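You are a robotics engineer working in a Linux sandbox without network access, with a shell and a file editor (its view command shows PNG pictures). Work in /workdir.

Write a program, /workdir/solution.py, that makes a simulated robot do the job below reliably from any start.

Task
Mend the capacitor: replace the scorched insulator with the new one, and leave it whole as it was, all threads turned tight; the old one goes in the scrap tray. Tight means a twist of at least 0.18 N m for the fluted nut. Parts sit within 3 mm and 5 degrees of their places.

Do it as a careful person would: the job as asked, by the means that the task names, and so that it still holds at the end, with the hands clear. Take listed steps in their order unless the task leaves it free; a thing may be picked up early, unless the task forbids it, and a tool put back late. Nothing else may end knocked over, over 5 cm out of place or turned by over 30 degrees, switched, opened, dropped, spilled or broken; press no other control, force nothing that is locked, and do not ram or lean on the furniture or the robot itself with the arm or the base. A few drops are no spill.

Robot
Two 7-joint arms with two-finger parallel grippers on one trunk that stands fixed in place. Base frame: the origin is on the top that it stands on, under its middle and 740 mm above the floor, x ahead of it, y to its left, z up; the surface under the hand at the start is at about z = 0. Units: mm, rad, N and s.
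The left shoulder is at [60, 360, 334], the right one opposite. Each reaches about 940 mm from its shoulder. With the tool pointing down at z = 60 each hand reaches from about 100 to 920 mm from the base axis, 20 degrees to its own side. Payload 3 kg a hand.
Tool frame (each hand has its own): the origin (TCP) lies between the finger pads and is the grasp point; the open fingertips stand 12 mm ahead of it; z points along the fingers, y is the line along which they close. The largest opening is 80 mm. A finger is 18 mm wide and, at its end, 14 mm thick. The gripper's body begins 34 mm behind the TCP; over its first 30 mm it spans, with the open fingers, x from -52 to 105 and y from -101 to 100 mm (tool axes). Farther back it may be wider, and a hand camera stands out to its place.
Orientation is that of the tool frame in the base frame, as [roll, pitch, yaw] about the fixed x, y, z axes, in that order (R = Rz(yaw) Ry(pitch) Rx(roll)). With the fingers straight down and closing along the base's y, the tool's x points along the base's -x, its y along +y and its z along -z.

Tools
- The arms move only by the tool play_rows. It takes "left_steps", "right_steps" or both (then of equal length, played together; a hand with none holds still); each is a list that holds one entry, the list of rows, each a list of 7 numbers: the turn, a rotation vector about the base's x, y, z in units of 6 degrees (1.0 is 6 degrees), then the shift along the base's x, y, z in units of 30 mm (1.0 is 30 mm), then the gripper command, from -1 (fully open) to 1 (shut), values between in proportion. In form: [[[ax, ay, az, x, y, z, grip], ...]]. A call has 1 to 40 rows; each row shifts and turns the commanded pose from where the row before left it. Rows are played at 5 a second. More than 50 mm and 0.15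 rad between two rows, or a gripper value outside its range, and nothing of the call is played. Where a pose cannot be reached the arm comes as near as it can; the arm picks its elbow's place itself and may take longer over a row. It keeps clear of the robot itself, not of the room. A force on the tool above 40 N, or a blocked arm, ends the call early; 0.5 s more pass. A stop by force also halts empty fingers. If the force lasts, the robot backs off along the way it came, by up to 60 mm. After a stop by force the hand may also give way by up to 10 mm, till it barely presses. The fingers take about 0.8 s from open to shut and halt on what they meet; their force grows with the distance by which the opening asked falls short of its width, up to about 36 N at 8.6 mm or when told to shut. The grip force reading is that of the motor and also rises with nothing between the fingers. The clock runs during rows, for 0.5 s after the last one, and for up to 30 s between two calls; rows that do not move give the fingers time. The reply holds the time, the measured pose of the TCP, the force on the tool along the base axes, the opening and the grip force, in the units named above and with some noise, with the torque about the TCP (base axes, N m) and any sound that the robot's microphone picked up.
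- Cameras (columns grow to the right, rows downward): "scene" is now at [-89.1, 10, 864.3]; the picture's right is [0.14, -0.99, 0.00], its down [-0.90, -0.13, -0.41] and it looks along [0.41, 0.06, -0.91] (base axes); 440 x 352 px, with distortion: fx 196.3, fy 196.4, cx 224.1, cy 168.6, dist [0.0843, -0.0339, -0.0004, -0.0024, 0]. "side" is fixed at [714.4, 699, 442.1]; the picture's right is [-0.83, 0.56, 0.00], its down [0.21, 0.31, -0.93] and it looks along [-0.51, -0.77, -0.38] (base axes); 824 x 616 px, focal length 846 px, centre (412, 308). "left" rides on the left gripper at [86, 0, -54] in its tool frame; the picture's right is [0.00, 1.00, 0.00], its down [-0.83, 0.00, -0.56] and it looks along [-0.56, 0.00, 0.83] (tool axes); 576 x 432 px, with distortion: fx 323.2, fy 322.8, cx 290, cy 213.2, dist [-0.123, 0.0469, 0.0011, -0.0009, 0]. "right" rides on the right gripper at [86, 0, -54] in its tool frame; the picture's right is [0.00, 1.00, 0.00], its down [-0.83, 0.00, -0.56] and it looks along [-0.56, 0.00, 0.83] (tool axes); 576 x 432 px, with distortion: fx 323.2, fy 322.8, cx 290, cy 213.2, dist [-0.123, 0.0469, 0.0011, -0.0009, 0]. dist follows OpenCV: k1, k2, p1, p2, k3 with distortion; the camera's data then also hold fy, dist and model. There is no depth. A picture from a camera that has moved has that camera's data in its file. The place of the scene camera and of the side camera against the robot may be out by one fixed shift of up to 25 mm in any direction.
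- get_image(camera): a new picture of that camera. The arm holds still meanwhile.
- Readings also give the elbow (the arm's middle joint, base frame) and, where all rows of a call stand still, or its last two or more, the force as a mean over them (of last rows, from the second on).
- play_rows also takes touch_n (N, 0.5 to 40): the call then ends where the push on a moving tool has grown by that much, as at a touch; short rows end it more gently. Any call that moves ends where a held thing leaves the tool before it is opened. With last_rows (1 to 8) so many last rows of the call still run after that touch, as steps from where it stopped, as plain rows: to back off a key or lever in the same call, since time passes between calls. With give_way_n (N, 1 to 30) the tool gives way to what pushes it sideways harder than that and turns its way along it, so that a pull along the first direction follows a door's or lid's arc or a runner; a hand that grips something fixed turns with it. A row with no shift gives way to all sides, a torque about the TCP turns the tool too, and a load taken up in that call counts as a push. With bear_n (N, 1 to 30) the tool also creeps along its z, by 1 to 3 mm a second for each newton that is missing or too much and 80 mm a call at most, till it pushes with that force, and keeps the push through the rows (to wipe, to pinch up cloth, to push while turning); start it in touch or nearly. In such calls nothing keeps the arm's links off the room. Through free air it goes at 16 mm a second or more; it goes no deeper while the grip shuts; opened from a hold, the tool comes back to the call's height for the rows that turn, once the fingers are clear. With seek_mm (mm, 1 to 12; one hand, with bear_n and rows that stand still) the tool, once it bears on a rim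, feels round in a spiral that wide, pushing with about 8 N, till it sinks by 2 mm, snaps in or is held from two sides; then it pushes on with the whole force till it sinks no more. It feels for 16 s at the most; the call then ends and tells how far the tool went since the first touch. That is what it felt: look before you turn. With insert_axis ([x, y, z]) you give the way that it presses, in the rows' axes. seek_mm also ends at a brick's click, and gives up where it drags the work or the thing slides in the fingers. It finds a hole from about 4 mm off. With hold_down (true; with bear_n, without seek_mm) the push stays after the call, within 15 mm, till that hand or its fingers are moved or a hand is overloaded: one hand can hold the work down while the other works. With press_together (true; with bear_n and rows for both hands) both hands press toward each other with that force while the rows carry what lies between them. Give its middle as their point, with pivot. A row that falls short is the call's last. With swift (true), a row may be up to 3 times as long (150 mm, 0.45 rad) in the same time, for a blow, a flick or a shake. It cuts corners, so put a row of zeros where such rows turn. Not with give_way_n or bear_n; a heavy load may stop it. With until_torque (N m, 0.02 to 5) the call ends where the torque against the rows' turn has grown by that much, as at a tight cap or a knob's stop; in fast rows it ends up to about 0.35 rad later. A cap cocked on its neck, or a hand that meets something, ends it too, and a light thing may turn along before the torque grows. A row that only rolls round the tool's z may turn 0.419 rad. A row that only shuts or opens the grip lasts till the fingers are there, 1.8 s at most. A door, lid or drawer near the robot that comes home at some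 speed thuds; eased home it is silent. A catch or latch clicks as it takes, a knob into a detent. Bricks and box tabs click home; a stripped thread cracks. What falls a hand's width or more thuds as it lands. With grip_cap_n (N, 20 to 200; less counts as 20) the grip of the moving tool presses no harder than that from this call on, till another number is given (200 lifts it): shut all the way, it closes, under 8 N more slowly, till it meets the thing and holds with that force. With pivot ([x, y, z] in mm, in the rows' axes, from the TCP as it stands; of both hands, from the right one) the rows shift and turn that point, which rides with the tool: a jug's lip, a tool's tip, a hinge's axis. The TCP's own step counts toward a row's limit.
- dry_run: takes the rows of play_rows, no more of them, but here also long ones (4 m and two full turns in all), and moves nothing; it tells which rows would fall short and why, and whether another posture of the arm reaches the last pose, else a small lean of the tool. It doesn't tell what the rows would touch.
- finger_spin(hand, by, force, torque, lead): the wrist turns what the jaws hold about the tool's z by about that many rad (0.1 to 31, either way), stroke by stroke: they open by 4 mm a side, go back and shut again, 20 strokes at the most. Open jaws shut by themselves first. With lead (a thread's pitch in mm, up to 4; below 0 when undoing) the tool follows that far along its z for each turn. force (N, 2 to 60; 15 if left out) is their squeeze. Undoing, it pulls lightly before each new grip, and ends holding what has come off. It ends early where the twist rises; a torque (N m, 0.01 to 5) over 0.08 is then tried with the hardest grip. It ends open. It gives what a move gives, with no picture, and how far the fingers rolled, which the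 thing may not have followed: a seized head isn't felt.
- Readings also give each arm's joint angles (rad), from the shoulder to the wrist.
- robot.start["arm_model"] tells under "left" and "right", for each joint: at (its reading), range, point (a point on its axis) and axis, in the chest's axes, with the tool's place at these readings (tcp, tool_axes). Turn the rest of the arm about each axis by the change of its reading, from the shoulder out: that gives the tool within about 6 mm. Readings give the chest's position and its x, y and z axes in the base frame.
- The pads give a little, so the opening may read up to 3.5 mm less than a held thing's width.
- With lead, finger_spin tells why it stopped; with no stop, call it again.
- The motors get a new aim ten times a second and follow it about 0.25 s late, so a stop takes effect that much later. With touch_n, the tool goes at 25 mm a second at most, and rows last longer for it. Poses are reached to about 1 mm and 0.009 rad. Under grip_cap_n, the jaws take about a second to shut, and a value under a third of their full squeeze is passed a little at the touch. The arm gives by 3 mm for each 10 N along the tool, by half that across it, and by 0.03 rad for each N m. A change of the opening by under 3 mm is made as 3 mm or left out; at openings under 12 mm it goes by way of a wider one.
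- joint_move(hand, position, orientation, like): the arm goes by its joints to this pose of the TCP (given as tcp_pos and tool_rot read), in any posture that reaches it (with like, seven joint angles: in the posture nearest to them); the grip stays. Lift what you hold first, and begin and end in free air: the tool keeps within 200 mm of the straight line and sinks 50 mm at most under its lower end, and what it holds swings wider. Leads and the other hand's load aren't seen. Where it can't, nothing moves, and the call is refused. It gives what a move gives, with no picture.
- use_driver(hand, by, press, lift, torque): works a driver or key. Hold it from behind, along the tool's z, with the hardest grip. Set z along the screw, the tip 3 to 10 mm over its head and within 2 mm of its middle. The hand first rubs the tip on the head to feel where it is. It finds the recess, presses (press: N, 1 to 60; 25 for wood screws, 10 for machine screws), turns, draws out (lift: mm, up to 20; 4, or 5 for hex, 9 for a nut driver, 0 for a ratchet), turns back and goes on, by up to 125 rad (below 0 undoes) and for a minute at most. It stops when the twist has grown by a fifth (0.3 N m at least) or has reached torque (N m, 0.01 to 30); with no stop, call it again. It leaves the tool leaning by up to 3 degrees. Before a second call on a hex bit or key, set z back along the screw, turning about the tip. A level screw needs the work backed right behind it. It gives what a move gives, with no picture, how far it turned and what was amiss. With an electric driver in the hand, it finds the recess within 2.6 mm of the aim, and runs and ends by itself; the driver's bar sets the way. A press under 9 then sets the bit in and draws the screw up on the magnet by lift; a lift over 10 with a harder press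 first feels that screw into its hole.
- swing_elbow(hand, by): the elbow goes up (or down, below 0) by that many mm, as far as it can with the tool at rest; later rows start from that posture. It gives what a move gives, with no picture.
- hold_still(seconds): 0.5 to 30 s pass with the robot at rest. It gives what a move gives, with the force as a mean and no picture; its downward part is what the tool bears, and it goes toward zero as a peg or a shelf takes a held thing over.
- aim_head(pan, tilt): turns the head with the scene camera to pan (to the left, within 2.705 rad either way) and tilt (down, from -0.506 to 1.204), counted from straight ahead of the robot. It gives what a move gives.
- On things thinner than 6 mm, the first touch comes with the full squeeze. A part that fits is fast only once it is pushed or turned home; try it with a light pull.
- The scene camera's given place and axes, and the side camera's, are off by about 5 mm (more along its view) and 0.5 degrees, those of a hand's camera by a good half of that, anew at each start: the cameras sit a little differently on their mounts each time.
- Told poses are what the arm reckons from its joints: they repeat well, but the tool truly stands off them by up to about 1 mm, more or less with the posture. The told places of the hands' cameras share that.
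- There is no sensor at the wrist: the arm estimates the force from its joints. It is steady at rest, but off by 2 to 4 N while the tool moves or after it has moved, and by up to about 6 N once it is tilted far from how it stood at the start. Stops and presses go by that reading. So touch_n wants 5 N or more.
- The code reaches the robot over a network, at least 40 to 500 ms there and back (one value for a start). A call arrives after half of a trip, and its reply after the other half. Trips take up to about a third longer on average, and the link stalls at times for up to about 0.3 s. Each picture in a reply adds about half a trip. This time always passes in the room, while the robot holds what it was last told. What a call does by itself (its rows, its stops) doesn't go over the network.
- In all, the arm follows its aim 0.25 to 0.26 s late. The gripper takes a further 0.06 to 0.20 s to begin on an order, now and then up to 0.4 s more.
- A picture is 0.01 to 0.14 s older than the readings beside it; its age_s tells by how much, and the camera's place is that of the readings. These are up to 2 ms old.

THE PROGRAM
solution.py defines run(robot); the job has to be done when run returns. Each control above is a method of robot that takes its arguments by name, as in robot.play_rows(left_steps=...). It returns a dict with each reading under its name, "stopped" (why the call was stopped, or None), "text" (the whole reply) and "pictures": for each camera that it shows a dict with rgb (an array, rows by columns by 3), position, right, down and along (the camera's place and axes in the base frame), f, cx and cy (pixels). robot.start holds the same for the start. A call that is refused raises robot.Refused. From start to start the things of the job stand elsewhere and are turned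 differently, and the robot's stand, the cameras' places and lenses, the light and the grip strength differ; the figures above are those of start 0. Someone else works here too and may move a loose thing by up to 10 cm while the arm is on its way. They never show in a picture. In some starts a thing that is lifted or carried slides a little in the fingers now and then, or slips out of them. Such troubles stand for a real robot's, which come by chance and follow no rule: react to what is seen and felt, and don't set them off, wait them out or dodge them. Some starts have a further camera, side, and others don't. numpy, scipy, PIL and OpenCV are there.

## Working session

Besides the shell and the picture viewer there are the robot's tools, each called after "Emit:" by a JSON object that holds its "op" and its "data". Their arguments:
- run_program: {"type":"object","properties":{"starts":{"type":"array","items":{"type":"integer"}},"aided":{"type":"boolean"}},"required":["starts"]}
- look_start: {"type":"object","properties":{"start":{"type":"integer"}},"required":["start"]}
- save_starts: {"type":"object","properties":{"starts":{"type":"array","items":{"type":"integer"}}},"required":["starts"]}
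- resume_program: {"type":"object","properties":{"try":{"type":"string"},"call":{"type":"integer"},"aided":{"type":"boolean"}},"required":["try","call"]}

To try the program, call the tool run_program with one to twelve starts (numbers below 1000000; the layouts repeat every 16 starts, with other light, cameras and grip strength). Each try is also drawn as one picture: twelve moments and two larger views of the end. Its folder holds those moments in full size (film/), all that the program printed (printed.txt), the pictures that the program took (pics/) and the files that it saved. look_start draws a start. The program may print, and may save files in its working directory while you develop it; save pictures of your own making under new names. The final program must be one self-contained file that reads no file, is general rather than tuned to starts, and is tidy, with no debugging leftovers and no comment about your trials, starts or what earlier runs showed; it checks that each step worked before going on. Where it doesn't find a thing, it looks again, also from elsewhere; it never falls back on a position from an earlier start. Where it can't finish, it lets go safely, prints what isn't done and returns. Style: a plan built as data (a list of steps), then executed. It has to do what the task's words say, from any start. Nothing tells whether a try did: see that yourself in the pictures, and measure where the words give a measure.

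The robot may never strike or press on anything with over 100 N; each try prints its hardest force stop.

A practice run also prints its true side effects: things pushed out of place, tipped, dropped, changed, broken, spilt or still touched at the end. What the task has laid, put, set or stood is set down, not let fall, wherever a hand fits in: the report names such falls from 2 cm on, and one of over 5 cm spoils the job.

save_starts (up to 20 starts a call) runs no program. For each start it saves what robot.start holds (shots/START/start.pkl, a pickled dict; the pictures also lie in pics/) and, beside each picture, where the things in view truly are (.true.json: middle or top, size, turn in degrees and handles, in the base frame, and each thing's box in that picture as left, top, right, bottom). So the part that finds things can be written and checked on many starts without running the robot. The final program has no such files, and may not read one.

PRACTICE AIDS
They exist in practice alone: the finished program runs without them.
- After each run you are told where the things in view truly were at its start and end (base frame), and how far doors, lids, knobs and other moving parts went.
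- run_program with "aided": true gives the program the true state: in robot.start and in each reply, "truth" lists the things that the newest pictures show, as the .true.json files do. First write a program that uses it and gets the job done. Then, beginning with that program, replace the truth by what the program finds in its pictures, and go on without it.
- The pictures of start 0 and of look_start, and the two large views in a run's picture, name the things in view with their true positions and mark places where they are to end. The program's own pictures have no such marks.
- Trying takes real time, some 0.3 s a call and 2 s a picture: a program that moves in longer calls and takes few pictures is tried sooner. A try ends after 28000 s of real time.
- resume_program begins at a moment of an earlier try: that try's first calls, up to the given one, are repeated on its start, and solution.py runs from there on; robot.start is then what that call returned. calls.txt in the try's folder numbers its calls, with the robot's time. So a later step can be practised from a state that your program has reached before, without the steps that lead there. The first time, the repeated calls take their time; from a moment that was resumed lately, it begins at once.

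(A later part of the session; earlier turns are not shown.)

View /workdir/dev/a.png

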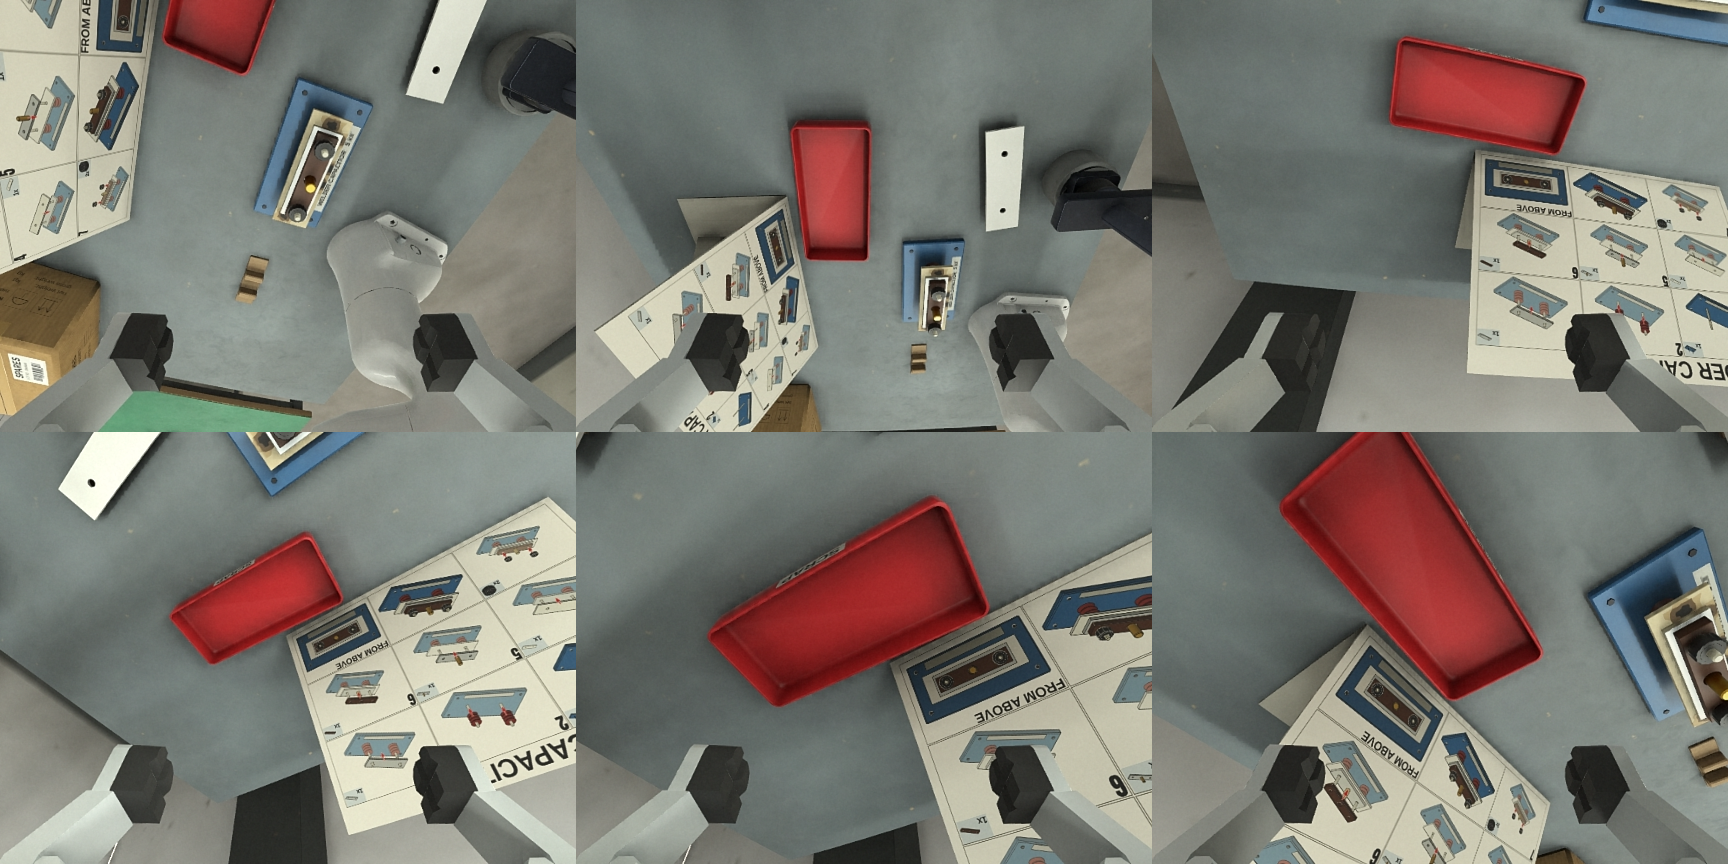

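```bash
cd /workdir && ls && wc -l src/*.py && cat src/a_vision.py
```

```text
build.py
dev
pics
runs
shots
solution.py
src
start0
  572 src/a_vision.py
  355 src/b_arm.py
  405 src/c_bench.py
  381 src/d_handling.py
  254 src/e_job.py
 1967 total
import copy
import math
import re
from contextlib import contextmanager
from dataclasses import dataclass, replace
from functools import partial
from itertools import islice

import cv2
import numpy as np
from scipy.spatial.transform import Rotation

# ---------------------------------------------------------------- poses and frames
# Lengths are mm, angles rad. A pose is (x, y, z, yaw, pitch, roll), and its frame a 4 x 4 matrix.
# The "hand frame" is the tool frame turned so that z points up and the hand camera looks along +x.

UP, TURN = np.eye(6)[2:4]
LEVEL = np.array([1, 1, 1, 1, 0, 0])
FLIP = np.diag([-1.0, 1.0, -1.0, 1.0])


def pose_at(x=0.0, y=0.0, z=0.0, yaw=0.0, pitch=0.0, roll=0.0):
    """A pose, or an array of poses."""
    return np.stack(np.broadcast_arrays(x, y, z, yaw, pitch, roll), -1).astype(float)


def at_height(pose, z):
    return pose + (z - pose[2]) * UP


def frame(poses):
    x, y, z, *angles = np.moveaxis(poses, -1, 0)
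    (cy, cp, cr), (sy, sp, sr), nil = np.cos(angles), np.sin(angles), 0 * x
    return np.moveaxis(np.array([[cy * cp, cy * sp * sr - sy * cr, cy * sp * cr + sy * sr, x],
                                 [sy * cp, sy * sp * sr + cy * cr, sy * sp * cr - cy * sr, y],
                                 [-sp, cp * sr, cp * cr, z], [nil, nil, nil, nil + 1]]), (0, 1), (-2, -1))


def pose_from(m, near_yaw=0.0):
    """The pose of a frame, with the yaw wound as near to near_yaw as whole turns allow."""
    yaw = near_yaw + wrap(np.arctan2(m[..., 1, 0], m[..., 0, 0]) - near_yaw)
    return pose_at(*np.moveaxis(m[..., :3, 3], -1, 0), yaw,
                   -np.arcsin(m[..., 2, 0]), np.arctan2(m[..., 2, 1], m[..., 2, 2]))


def compose(poses, offsets):
    """What lies at the offsets in the frames of the poses."""
    return pose_from(frame(poses) @ frame(offsets), poses[..., 3] + offsets[..., 3])


def relative(pose, others):
    """The offsets at which the other poses lie in the frame of the pose."""
    return pose_from(inverse(frame(pose)) @ frame(others), others[..., 3] - pose[3])


def apply(m, points):
    return np.asarray(points, float) @ m[:3, :3].T + m[:3, 3]


def spread_out(poses, points):
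    """For each of the poses, where points (xy or xyz) lie that are given in its frame."""
    m, n = frame(poses), points.shape[1]
    return points @ m[..., :n, :n].swapaxes(-1, -2) + m[..., None, :n, 3]


def inverse(m):
    return np.linalg.inv(m)


def distance(a, b):
    """How far apart two points or poses are, as seen from above."""
    return np.linalg.norm(a[..., :2] - b[..., :2], axis=-1)


def mismatch(a, b):
    """How much two poses differ, with 0.01 rad counting as a millimetre."""
    return np.linalg.norm((a - b) * [1, 1, 1, 100, 100, 100], axis=-1)


def lattice(*axes):
    return np.stack(np.meshgrid(*axes, indexing="ij"), -1).reshape(-1, len(axes)).astype(float)


def ticks(low, high, step):
    return np.linspace(low, high, math.ceil((high - low) / step) + 1)


def heading(angle):
    return np.array([np.cos(angle), np.sin(angle)])


def wrap(angle, period=2 * math.pi):
    return (angle + period / 2) % period - period / 2


def hand_frame(reading, side):
    return frame(pose_at(*reading[side + "_tcp_pos"], *reading[side + "_tool_rot"][::-1])) @ FLIP


def camera_frame(picture):
    m = np.eye(4)
    m[:3] = np.column_stack([picture[key] for key in ("right", "down", "along", "position")])
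    m[:3, :3] = Rotation.from_matrix(m[:3, :3]).as_matrix()
    return m


# ---------------------------------------------------------------- solids

def line(a, b, step=3.0):
    """Points along a straight edge, with its direction at each."""
    a, b = np.array(a, float), np.array(b, float)
    length = np.linalg.norm(b - a)
    n = int(np.clip(length / step, 2, 60))
    return np.hstack([a + np.outer((np.arange(n) + 0.5) / n, b - a), np.tile((b - a) / length, (n, 1))])


def arc(x, y, z, radius, middle=0.0, half=math.pi):
    """Points along a level arc, with its direction at each."""
    n = max(3, int(half * max(radius, 8) / 1.2))
    a = middle + half * (2 * (np.arange(n) + 0.5) / n - 1)
    c, s = np.cos(a), np.sin(a)
    return np.column_stack([x + radius * c, y + radius * s, np.full(n, z), -s, c, np.zeros(n)])


def crossing(start, step, low, high):
    """The stretch of t over which start + t * step lies between low and high."""
    step = np.where(np.abs(step) < 1e-9, 1e-9, step)
    a, b = (low - start) / step, (high - start) / step
    return np.minimum(a, b), np.maximum(a, b)


@dataclass(frozen=True)
class Box:
    length: float
    width: float
    bottom: float
    top: float
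    x: float = 0.0
    y: float = 0.0
    bevel: float = 0.0

    def edges(self, eye):
        if eye[2] < self.bottom:
            return replace(self, bottom=-self.top, top=-self.bottom).edges(eye * [1, 1, -1]) * np.tile([1, 1, -1], 2)
        corners = np.array([[1, -1], [1, 1], [-1, 1], [-1, -1]]) * [self.length / 2, self.width / 2] + [self.x, self.y]
        found = []
        for k, (a, b) in enumerate(zip(corners, np.roll(corners, -1, 0))):
            out = heading(k * math.pi / 2)
            slant = (eye[:2] - a) @ out / max(eye[2] - self.top, 1.0)
            levels = [(self.bevel, self.top) if slant < -1 else (0.0, self.top - self.bevel)]
            if slant * (self.top - self.bottom) > 0.012 * np.linalg.norm(eye - [*(a + b) / 2, self.top]):
                levels.append((0.0, self.bottom + self.bevel))
            found += [line([*a - inset * out, z], [*b - inset * out, z]) for inset, z in levels]
        return np.vstack(found)

    def hides(self, points, eye):
        half = np.array([self.length, self.width]) / 2 + 1.0
        low, high = [*([self.x, self.y] - half), self.bottom], [*([self.x, self.y] + half), self.top]
        near, far = crossing(points, eye - points, np.array(low), np.array(high))
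        return np.maximum(near.max(1), 1e-3) < np.minimum(far.min(1), 1.0)

    def heights(self, xy, margin):
        inside = (np.abs(xy - [self.x, self.y]) < np.array([self.length, self.width]) / 2 + margin).all(-1)
        return np.where(inside, self.top, -np.inf)


class Tub(Box):
    """A box with thin walls that is open at the top."""

    def heights(self, xy, margin):
        return np.where(np.isfinite(super().heights(xy, -3 - margin)), TRAY_FLOOR, super().heights(xy, margin))


@dataclass(frozen=True)
class Peg:
    radius: float
    bottom: float
    top: float
    x: float = 0.0
    y: float = 0.0
    bevel: float = 0.0

    def edges(self, eye):
        away = np.array([self.x, self.y]) - eye[:2]
        middle, top = math.atan2(away[1], away[0]), self.top - self.bevel
        if np.linalg.norm(away) * (top - self.bottom) < 0.01 * eye[2] ** 2 or np.linalg.norm(away) < 1.5 * self.radius:
            return arc(self.x, self.y, top, self.radius)
        half = math.acos(self.radius / np.linalg.norm(away))
        found = [arc(self.x, self.y, top, self.radius, middle, math.pi - half),
                 arc(self.x, self.y, self.bottom, self.radius, middle + math.pi, half)]
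        for side in (-half, half):
            foot = np.array([self.x, self.y]) - self.radius * heading(middle + side)
            found.append(line([*foot, self.bottom], [*foot, top], 1.2))
        return np.vstack(found)

    def hides(self, points, eye):
        step = eye - points
        near, far = crossing(points[:, 2], step[:, 2], self.bottom, self.top)
        near, far = np.maximum(near, 1e-3), np.minimum(far, 1.0)
        offset = points[:, :2] - [self.x, self.y]
        t = np.clip(-(offset * step[:, :2]).sum(1) / ((step[:, :2] ** 2).sum(1) + 1e-9), near, far)
        return (near < far) & (np.linalg.norm(offset + t[:, None] * step[:, :2], axis=1) < self.radius + 1.0)

    def heights(self, xy, margin):
        return np.where(np.linalg.norm(xy - [self.x, self.y], axis=-1) < self.radius + margin, self.top, -np.inf)


@dataclass(frozen=True)
class Ring:
    """The rim of a hole, or a round mark."""
    radius: float
    top: float
    x: float = 0.0
    y: float = 0.0

    def edges(self, eye):
        return arc(self.x, self.y, self.top, self.radius)

    def hides(self, points, eye):
        return np.zeros(len(points), bool)


@dataclass(frozen=True)
class Easel:
    """A sheet that leans back from y = foot, on a stand that reaches as far behind the origin."""
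    length: float
    foot: float
    slope: float
    top: float

    def edges(self, eye):
        x, back = self.length / 2, self.foot + (self.top - 4) / self.slope
        corners = [(-x, self.foot, 4), (x, self.foot, 4), (x, back, self.top), (-x, back, self.top)]
        return np.vstack([line(a, b) for a, b in zip(corners, corners[1:] + corners[:1])])

    def hides(self, points, eye):
        start, end = (self.slope * (p[..., 1] - self.foot) - p[..., 2] for p in (points, eye))
        met = points + (start / (start - end + 1e-9))[:, None] * (eye - points)
        return (start * end < 0) & (np.abs(met[:, 0]) < self.length / 2 + 5) & (met[:, 2] < self.top)

    def heights(self, xy, margin):
        inside = (np.abs(xy) < np.array([self.length / 2, -self.foot]) + margin).all(-1)
        return np.where(inside, np.clip(self.slope * (xy[..., 1] + margin - self.foot), 10, self.top), -np.inf)


def bodies(solids):
    return [solid for solid in solids if not isinstance(solid, Ring)]


def fingers(opening):
    """The two fingers in the hand frame."""
    pads = [Box(20, 17, -13, 14, 0, side * (opening / 2 + 8)) for side in (-1, 1)]
    return pads + [Box(24, 45, 10, 50, 0, side * (opening / 2 + 27)) for side in (-1, 1)]


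# ---------------------------------------------------------------- pictures

class View:
    """One picture of a hand camera, with the pose of the hand and what stands in its way."""

    def __init__(self, picture, hand, mount, screens):
        self.hand, self.mount, self.screens = hand, mount, screens
        self.from_base = inverse(hand @ mount)
        self.focal = np.array([picture["f"], picture.get("fy", picture["f"])])
        self.centre = np.array([picture["cx"], picture["cy"]])
        self.dist = np.resize(np.append(picture.get("dist", []), np.zeros(5)), 5)
        self.image = cv2.GaussianBlur(picture["rgb"].astype(np.float32), (0, 0), 0.7)
        self.log = np.log(cv2.GaussianBlur(self.image, (0, 0), 1.0) + 10)
        self.size = np.array(self.image.shape[1::-1])

    def screened_by(self, screens):
        """The same view with more screens: pairs of a frame (in the hand frame) and solids."""
        view = copy.copy(self)
        view.screens = self.screens + screens
        return view

    def project(self, points):
        """Pixels of points that are given in the camera's frame, and which of them are in the picture."""
        x, y = (points[..., k] / np.maximum(points[..., 2], 1.0) for k in (0, 1))
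        k1, k2, p1, p2, k3 = self.dist
        r2 = np.minimum(x * x + y * y, 2.5)
        gain = 1 + r2 * (k1 + r2 * (k2 + r2 * k3))
        pixels = np.stack([x * gain + 2 * p1 * x * y + p2 * (r2 + 2 * x * x),
                           y * gain + 2 * p2 * x * y + p1 * (r2 + 2 * y * y)], -1) * self.focal + self.centre
        return pixels, (points[..., 2] > 1) & (r2 < 2.5) & ((pixels > 3) & (pixels < self.size - 4)).all(-1)

    def screened(self, points):
        """Which points (camera frame) the screens hide."""
        hidden = np.zeros(len(points), bool)
        for pose, solids in self.screens:
            m = inverse(pose) @ self.mount
            local = np.asfortranarray(apply(m, points))
            for solid in solids:
                hidden |= solid.hides(local, m[:3, 3])
        return hidden

    def colours(self, points):
        """The log colours at those of the points (camera frame) that are to be seen."""
        pixels, seen = self.project(points)
        column, row = np.rint(pixels[seen & ~self.screened(points)]).astype(int).T
        return self.log[row, column]

    def outline(self, solids, to_camera):
        """The visible edge points of the solids: places, pixels and normals in the picture."""
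        eye = inverse(to_camera)[:3, 3]
        found = []
        for solid in solids:
            edges = solid.edges(eye)
            for other in solids:
                if other is not solid:
                    edges = edges[~other.hides(edges[:, :3], eye)]
            found.append(edges)
        edges = np.vstack(found)
        points = apply(to_camera, edges[:, :3])
        pixels, inside = self.project(points)
        along = self.project(apply(to_camera, edges[:, :3] + 0.5 * edges[:, 3:]))[0] - pixels
        along /= np.linalg.norm(along, axis=1, keepdims=True) + 1e-9
        keep = inside & ~self.screened(points)
        return edges[keep, :3], pixels[keep], (along[:, ::-1] * [1, -1])[keep]

    def steepness(self, pixels, normals, offsets):
        """How fast the colour changes across each edge point, at the given offsets along its normal."""
        if not len(pixels):
            return np.zeros((0, len(offsets)))
        change = 0
        for sideways in (-1.5, 0, 1.5):
            at = (pixels + sideways * normals[:, ::-1] * [1, -1])[:, None] + offsets[:, None] * normals[:, None]
            ahead, behind = (cv2.remap(self.image, (at + d * normals[:, None]).astype(np.float32), None,
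                                       cv2.INTER_CUBIC, borderMode=cv2.BORDER_REPLICATE) for d in (0.5, -0.5))
            change = change + (ahead - behind) / 3
        return np.linalg.norm(change, axis=2)

    def nearest_edges(self, pixels, normals, span):
        """For each point the offset of the likeliest edge within span pixels, and a weight for it."""
        offsets = np.arange(-span - 0.5, span + 0.75, 0.5)
        steep = self.steepness(pixels, normals, offsets)
        left, mid, right = steep[:, :-2], steep[:, 1:-1], steep[:, 2:]
        clear = np.clip((mid - 1.5) / 6, 0, 1) * ((mid >= left) & (mid > right))
        best = (clear * np.minimum(mid, 25) ** 0.7 * np.exp(-(offsets[1:-1] / span) ** 2)).argmax(1)
        left, mid, right, clear = (a[np.arange(len(best)), best] for a in (left, mid, right, clear))
        return offsets[1 + best] + 0.25 * (right - left) / np.maximum(2 * mid - left - right, 1e-6) * (clear > 0), clear


def fit(views, solids, to_camera, start, spread, spans=(6, 3, 2, 2)):
    """Fit the edges of the solids to the pictures.

    to_camera(x, view) is their frame for the parameters x, which begin at start and are known to about spread;
    the first two are level shifts. Returns the support, from 0 to 1, and the parameters. The support is the share
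    of the visible edges that the pictures bear out, with lengthwise and crosswise edges counting alike.
    """
    steps = np.diag(spread)[np.flatnonzero(spread)]
    moved = np.zeros(len(steps))
    for span in spans:
        x, matches, weights, slack = start + moved @ steps, [], [], []
        for view in views:
            m = to_camera(x, view)
            points, pixels, normals = view.outline(solids, m)
            offsets, clear = view.nearest_edges(pixels, normals, span)
            matches.append((view, points, pixels + offsets[:, None] * normals, normals))
            weights.append(clear)
            slack.append(np.clip(0.6 * view.focal[0] / apply(m, points)[:, 2], 1.0, 1.8))
        weights = np.concatenate(weights)
        if len(weights) < 12:
            return 0.0, x

        def misses(values):
            return np.concatenate([((view.project(apply(to_camera(values, view), points))[0] - seen) * normals).sum(1)
                                   for view, points, seen, normals in matches])

        miss = misses(x)
        slopes = np.column_stack([(misses(x + 0.01 * step) - miss) * 100 for step in steps])
        change = np.zeros(len(steps))
        for scale in (span / 2, span / 3, span / 4, span / 4):
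            weighted = slopes.T * weights / (1 + ((miss + slopes @ change) / scale) ** 2)
            change = -np.linalg.solve(weighted @ slopes + np.eye(len(steps)), weighted @ miss + moved)
        moved += change
    x = start + moved @ steps
    shifts = slopes[:, :2] / (np.linalg.norm(slopes[:, :2], axis=1, keepdims=True) + 1e-9)
    borne = shifts[(np.abs(misses(x)) < np.concatenate(slack)) & (weights > 0.2)]
    return math.sqrt(max(np.linalg.det(borne.T @ borne), 0) / np.linalg.det(shifts.T @ shifts + np.eye(2))), x


def best_fits(views, solids, to_camera, starts, spread):
    """The fits from the most promising of the starts, the best first."""
    if len(starts) > 5:
        starts = sorted(starts, key=lambda start: -fit(views, solids, to_camera, start, spread, (6,))[0])[:5]
    return sorted((fit(views, solids, to_camera, start, spread) for start in starts), key=lambda found: -found[0])


def on_table(pose, view):
    return view.from_base @ frame(pose)


def in_hand(pose, view):
    return inverse(view.mount) @ frame(pose)


def level_map(view, values, xs, ys, z):
    """A picture's values laid onto the level z; NaN where that place isn't seen."""
    grid = np.stack([*np.meshgrid(xs, ys, indexing="ij"), np.full((len(xs), len(ys)), z)], -1)
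    points = apply(view.from_base, grid.reshape(-1, 3))
    pixels, seen = view.project(points)
    seen[seen] = ~view.screened(points[seen])
    laid = cv2.remap(values, pixels.reshape(len(xs), len(ys), 2).astype(np.float32), None, cv2.INTER_LINEAR)
    laid[~seen.reshape(len(xs), len(ys))] = np.nan
    return laid


def search(views, kind, centre, reach, yaws, grain):
    """The poses around centre, the best first, at which an outline stands out in the kind's tint."""
    cell = grain / 2
    steps = int(reach / grain)
    border = int((np.hypot(*kind.border[:, :2].T).max() + grain) / cell) + 2
    xs, ys = centre[:2, None] + cell * np.arange(-2 * steps - border, 2 * steps + border + 1)
    places = np.stack(np.meshgrid(xs[border:-border:2], ys[border:-border:2], indexing="ij"), -1)
    maps = {z: np.array([level_map(view, view.log @ np.float32(kind.tint), xs, ys, centre[2] + z) for view in views])
            for z in np.unique(kind.border[:, 4:])}
    to_eyes = np.float32([inverse(view.from_base)[:2, 3] - places for view in views])

    def at(z, offset):
        i, j = border + np.round(offset / cell).astype(int)
        return maps[z][:, i:i + 4 * steps + 1:2, j:j + 4 * steps + 1:2]

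    scores = []
    for yaw in yaws:
        turn = frame(yaw * TURN)[:2, :2]
        total = seen = 0
        for x, y, nx, ny, facing_z, averted_z in kind.border:
            point, out = turn @ [x, y], turn @ [nx, ny]
            contrast = at(averted_z, point - grain * out) - at(averted_z, point + grain * out)
            if facing_z != averted_z:
                contrast = np.where(to_eyes @ np.float32(out) > point @ out,
                                    at(facing_z, point - grain * out) - at(facing_z, point + grain * out), contrast)
            total = total + np.nansum(np.clip(contrast, -1, 1), 0)
            seen = seen + np.isfinite(contrast).sum(0)
        scores.append(total / (seen + 0.3 * len(kind.border)))
    scores = np.array(scores)
    best_yaw, scores = scores.argmax(0), scores.max(0)
    while scores.max() > 0.15:
        index = np.unravel_index(scores.argmax(), scores.shape)
        yield pose_at(*places[index], centre[2], yaws[best_yaw[index]])
        scores[distance(places, places[index]) < 4 * grain] = 0


def bare_table(views, xs, ys, sure_places):
    """Where the pictures show bare table: smooth, of the table's hue, and joined to the sure places."""
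    bare = np.zeros((len(xs), len(ys)), bool)
    sure = tuple(np.abs(axis[:, None] - sure_places[:, k]).argmin(0) for k, axis in enumerate((xs, ys)))
    for view in views:
        grey = view.log.mean(2)
        rough = np.hypot(cv2.Sobel(grey, cv2.CV_32F, 1, 0), cv2.Sobel(grey, cv2.CV_32F, 0, 1)) / 8
        layers = np.dstack([cv2.dilate(rough, np.ones((3, 3))), cv2.blur(view.log - grey[..., None], (5, 5))])
        laid = level_map(view, layers, xs, ys, 0.0)
        if np.isfinite(laid[sure][:, 0]).sum() < 10:
            continue
        hue = np.nanmedian(laid[sure], 0)[1:]
        smooth = (laid[..., 0] < 0.03) & (np.linalg.norm(laid[..., 1:] - hue, axis=2) < 0.08)
        smooth = cv2.morphologyEx(smooth.astype(np.uint8), cv2.MORPH_OPEN, np.ones((3, 3)))
        labels = cv2.connectedComponents(smooth, connectivity=4)[1]
        votes = np.bincount(labels[sure], minlength=labels.max() + 1)
        bare |= (labels > 0) & (votes[labels] >= 3)
    return bare


# ---------------------------------------------------------------- the things of the job
# Each has its origin under its middle and x along its length.

@dataclass(frozen=True)
class Grip:
    width: float        # between the shut jaws
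    height: float       # of the TCP over the thing's underside
    opening: float      # of the jaws on the way there
    play: float = 0.0   # how far from the middle the jaws may take it; 0 if they take it by a round part
    spare: float = 0.0  # how much deeper they go where it overhangs what it lies on


@dataclass(frozen=True, eq=False)
class Kind:
    length: float
    width: float
    height: float
    solids: tuple
    border: np.ndarray       # outline points: x, y, outward normal, height if that side is seen, height if not
    tint: tuple              # weights of log red, green, blue under which that outline stands out by about 1
    hue: tuple               # log of red and of blue over green, just inside that outline
    grip: Grip = None
    palest: float = 0.4      # the share of that hue that glare leaves at the least
    sure: float = 0.55       # the support from which a fit is believed
    grain: float = 6.0       # step of the search for it
    period: float = math.pi  # the turn after which it looks the same; 0 if round


def oblong_border(length, width, bottom, top):
    sides = [(length * t, s * width / 2, 0, s, bottom, top) for t in np.linspace(-0.44, 0.44, 8) for s in (-1, 1)]
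    ends = [(s * length / 2, width * t, s, 0, bottom, top) for t in np.linspace(-0.3, 0.3, 5) for s in (-1, 1)]
    return np.array(sides + ends, float)


def round_border(radius, bottom, top):
    return np.array([(*radius * heading(a), *heading(a), bottom, top) for a in np.arange(16) * math.pi / 8])


def easel_border(easel):
    foot = [(x, easel.foot, 0, -1, 4, 4) for x in np.linspace(-0.45, 0.45, 12) * easel.length]
    sides = [(s * easel.length / 2, easel.foot + z / easel.slope, s, 0, z + 4, z + 4)
             for z in (20, 50, 80, 120, 160, 200) for s in (-1, 1)]
    return np.array(foot + sides, float)


def holes(radius, top):
    return tuple(Ring(radius, top, x) for x in STUDS)


STUDS = (-50.0, 50.0)
STUD_TOP = 92.0
THREAD_LENGTH = 7.0
PITCH = 1.25
REST_HEIGHT = 22.0
TRAY_FLOOR = 4.0
BASE_TOP = 14.0
EASEL = Easel(420, -96, 1.73, 264)

CHASSIS = Kind(220, 110, STUD_TOP,
               (Box(220, 110, 0, BASE_TOP, bevel=2), Box(140, 40, 42, 48, bevel=0.5),
                *(Ring(3.3, 16.5, x, y) for x in (-95, 95) for y in (-40, 40)),
                *(Peg(4, 48, STUD_TOP, x, bevel=1.2) for x in STUDS)),
               oblong_border(220, 110, 2, 12), (-2.5, 0, 2.5), (-0.36, 0.28))
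CAPACITOR_GRIPS = (Grip(28, 72.8, 40, 15), Grip(14, 83.5, 30))   # by the bridge, by the post
NEW_INSULATOR = Kind(176, 54, 5, (Box(176, 54, 0, 5), *holes(5, 5)), oblong_border(176, 54, 5, 5),
                     (1, 1, 1), (-0.04, 0.01), Grip(54, 11.7, 78, 60, spare=8))
OLD_INSULATOR = replace(NEW_INSULATOR, tint=(1, 2.5, -2), hue=(0.06, -0.19), palest=0.85)
TERMINAL_PLATE = Kind(140, 40, 38, (Box(140, 40, 0, 6, bevel=0.5), Peg(7, 6, 38, bevel=1), *holes(5, 6)),
                      round_border(7, 8, 37), (1, 1, -2), (0.2, -0.75), Grip(14, 20, 30), grain=4)
BRIDGE = Kind(132, 28, 10, (Box(132, 28, 0, 10, bevel=0.3), Ring(8, 10), *holes(5, 10)),
              oblong_border(132, 28, 0, 10), (2.5, -1, -2), (0.24, -0.12), Grip(28, 13.8, 40, 45))
NUT = Kind(26, 26, 14, (Peg(12.15, 3, 14, bevel=0.3), Ring(4.2, 14)), round_border(12.2, 3, 14),
           (-0.7, -0.7, -0.7), (-0.05, 0.04), Grip(24.5, 14, 38), grain=4, period=0)
TRAY = Kind(240, 110, 35, (Tub(238, 108, 0, 35, bevel=1),), oblong_border(240, 110, 0, 35),
            (1.4, -0.7, -0.7), (1.0, 0.1), sure=0.5)
LEAFLET = Kind(420, 193, 265, (EASEL,), easel_border(EASEL), (1.6, 1, 0.4), (-0.02, -0.03),
               grain=9, period=2 * math.pi)


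def has_hue(views, kind, pose):
    """Whether enough is to be seen of a thing at this pose, and of its kind's hue, however washed out by glare."""
    rim = np.column_stack([kind.border[:, :2] - 4 * kind.border[:, 2:4], kind.border[:, 5]])
    colours = [view.colours(apply(on_table(pose, view), rim)) for view in views]
    if max(map(len, colours)) < 0.4 * len(rim):
        return False
    red, green, blue = np.median(np.vstack(colours), 0)
    shades = np.outer(np.linspace(kind.palest, 1.3, 10), kind.hue)
    return np.linalg.norm([red - green, blue - green] - shades, axis=1).min() < 0.11


def leeway(kind, doubt):
    """How far a fit may move a thing of this kind from where it begins."""
    if not kind.period:
        return pose_at(kind.grain, kind.grain, 0.05 * doubt ** 2)
    return pose_at(kind.grain, kind.grain, doubt, 1.6 * kind.grain / kind.length)


def likely_poses(views, kind, middle, reach, allowed):
    """Allowed level poses, at the height of middle and within reach of it, at which the views suggest such a thing."""
    is_round = np.ptp(np.hypot(*kind.border[:, :2].T)) < 1
    notch = 1.6 * kind.grain / kind.length
    turns = np.arange(-kind.period / 2, kind.period / 2, notch) if kind.period else np.zeros(1)
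    coarse, fine = (np.zeros(1), np.zeros(1)) if is_round else (turns, notch * np.linspace(-1, 1, 7))
    rough = islice(filter(allowed, search(views, kind, middle, reach, middle[3] + coarse, kind.grain)), 25)
    poses = (next(search(views, kind, pose, 1.7 * kind.grain, pose[3] + fine, kind.grain / 2.5), pose)
             for pose in rough)
    return [pose + turn * TURN for pose in islice((pose for pose in poses if has_hue(views, kind, pose)), 5)
            for turn in (turns[::2] if is_round else [0])]
```

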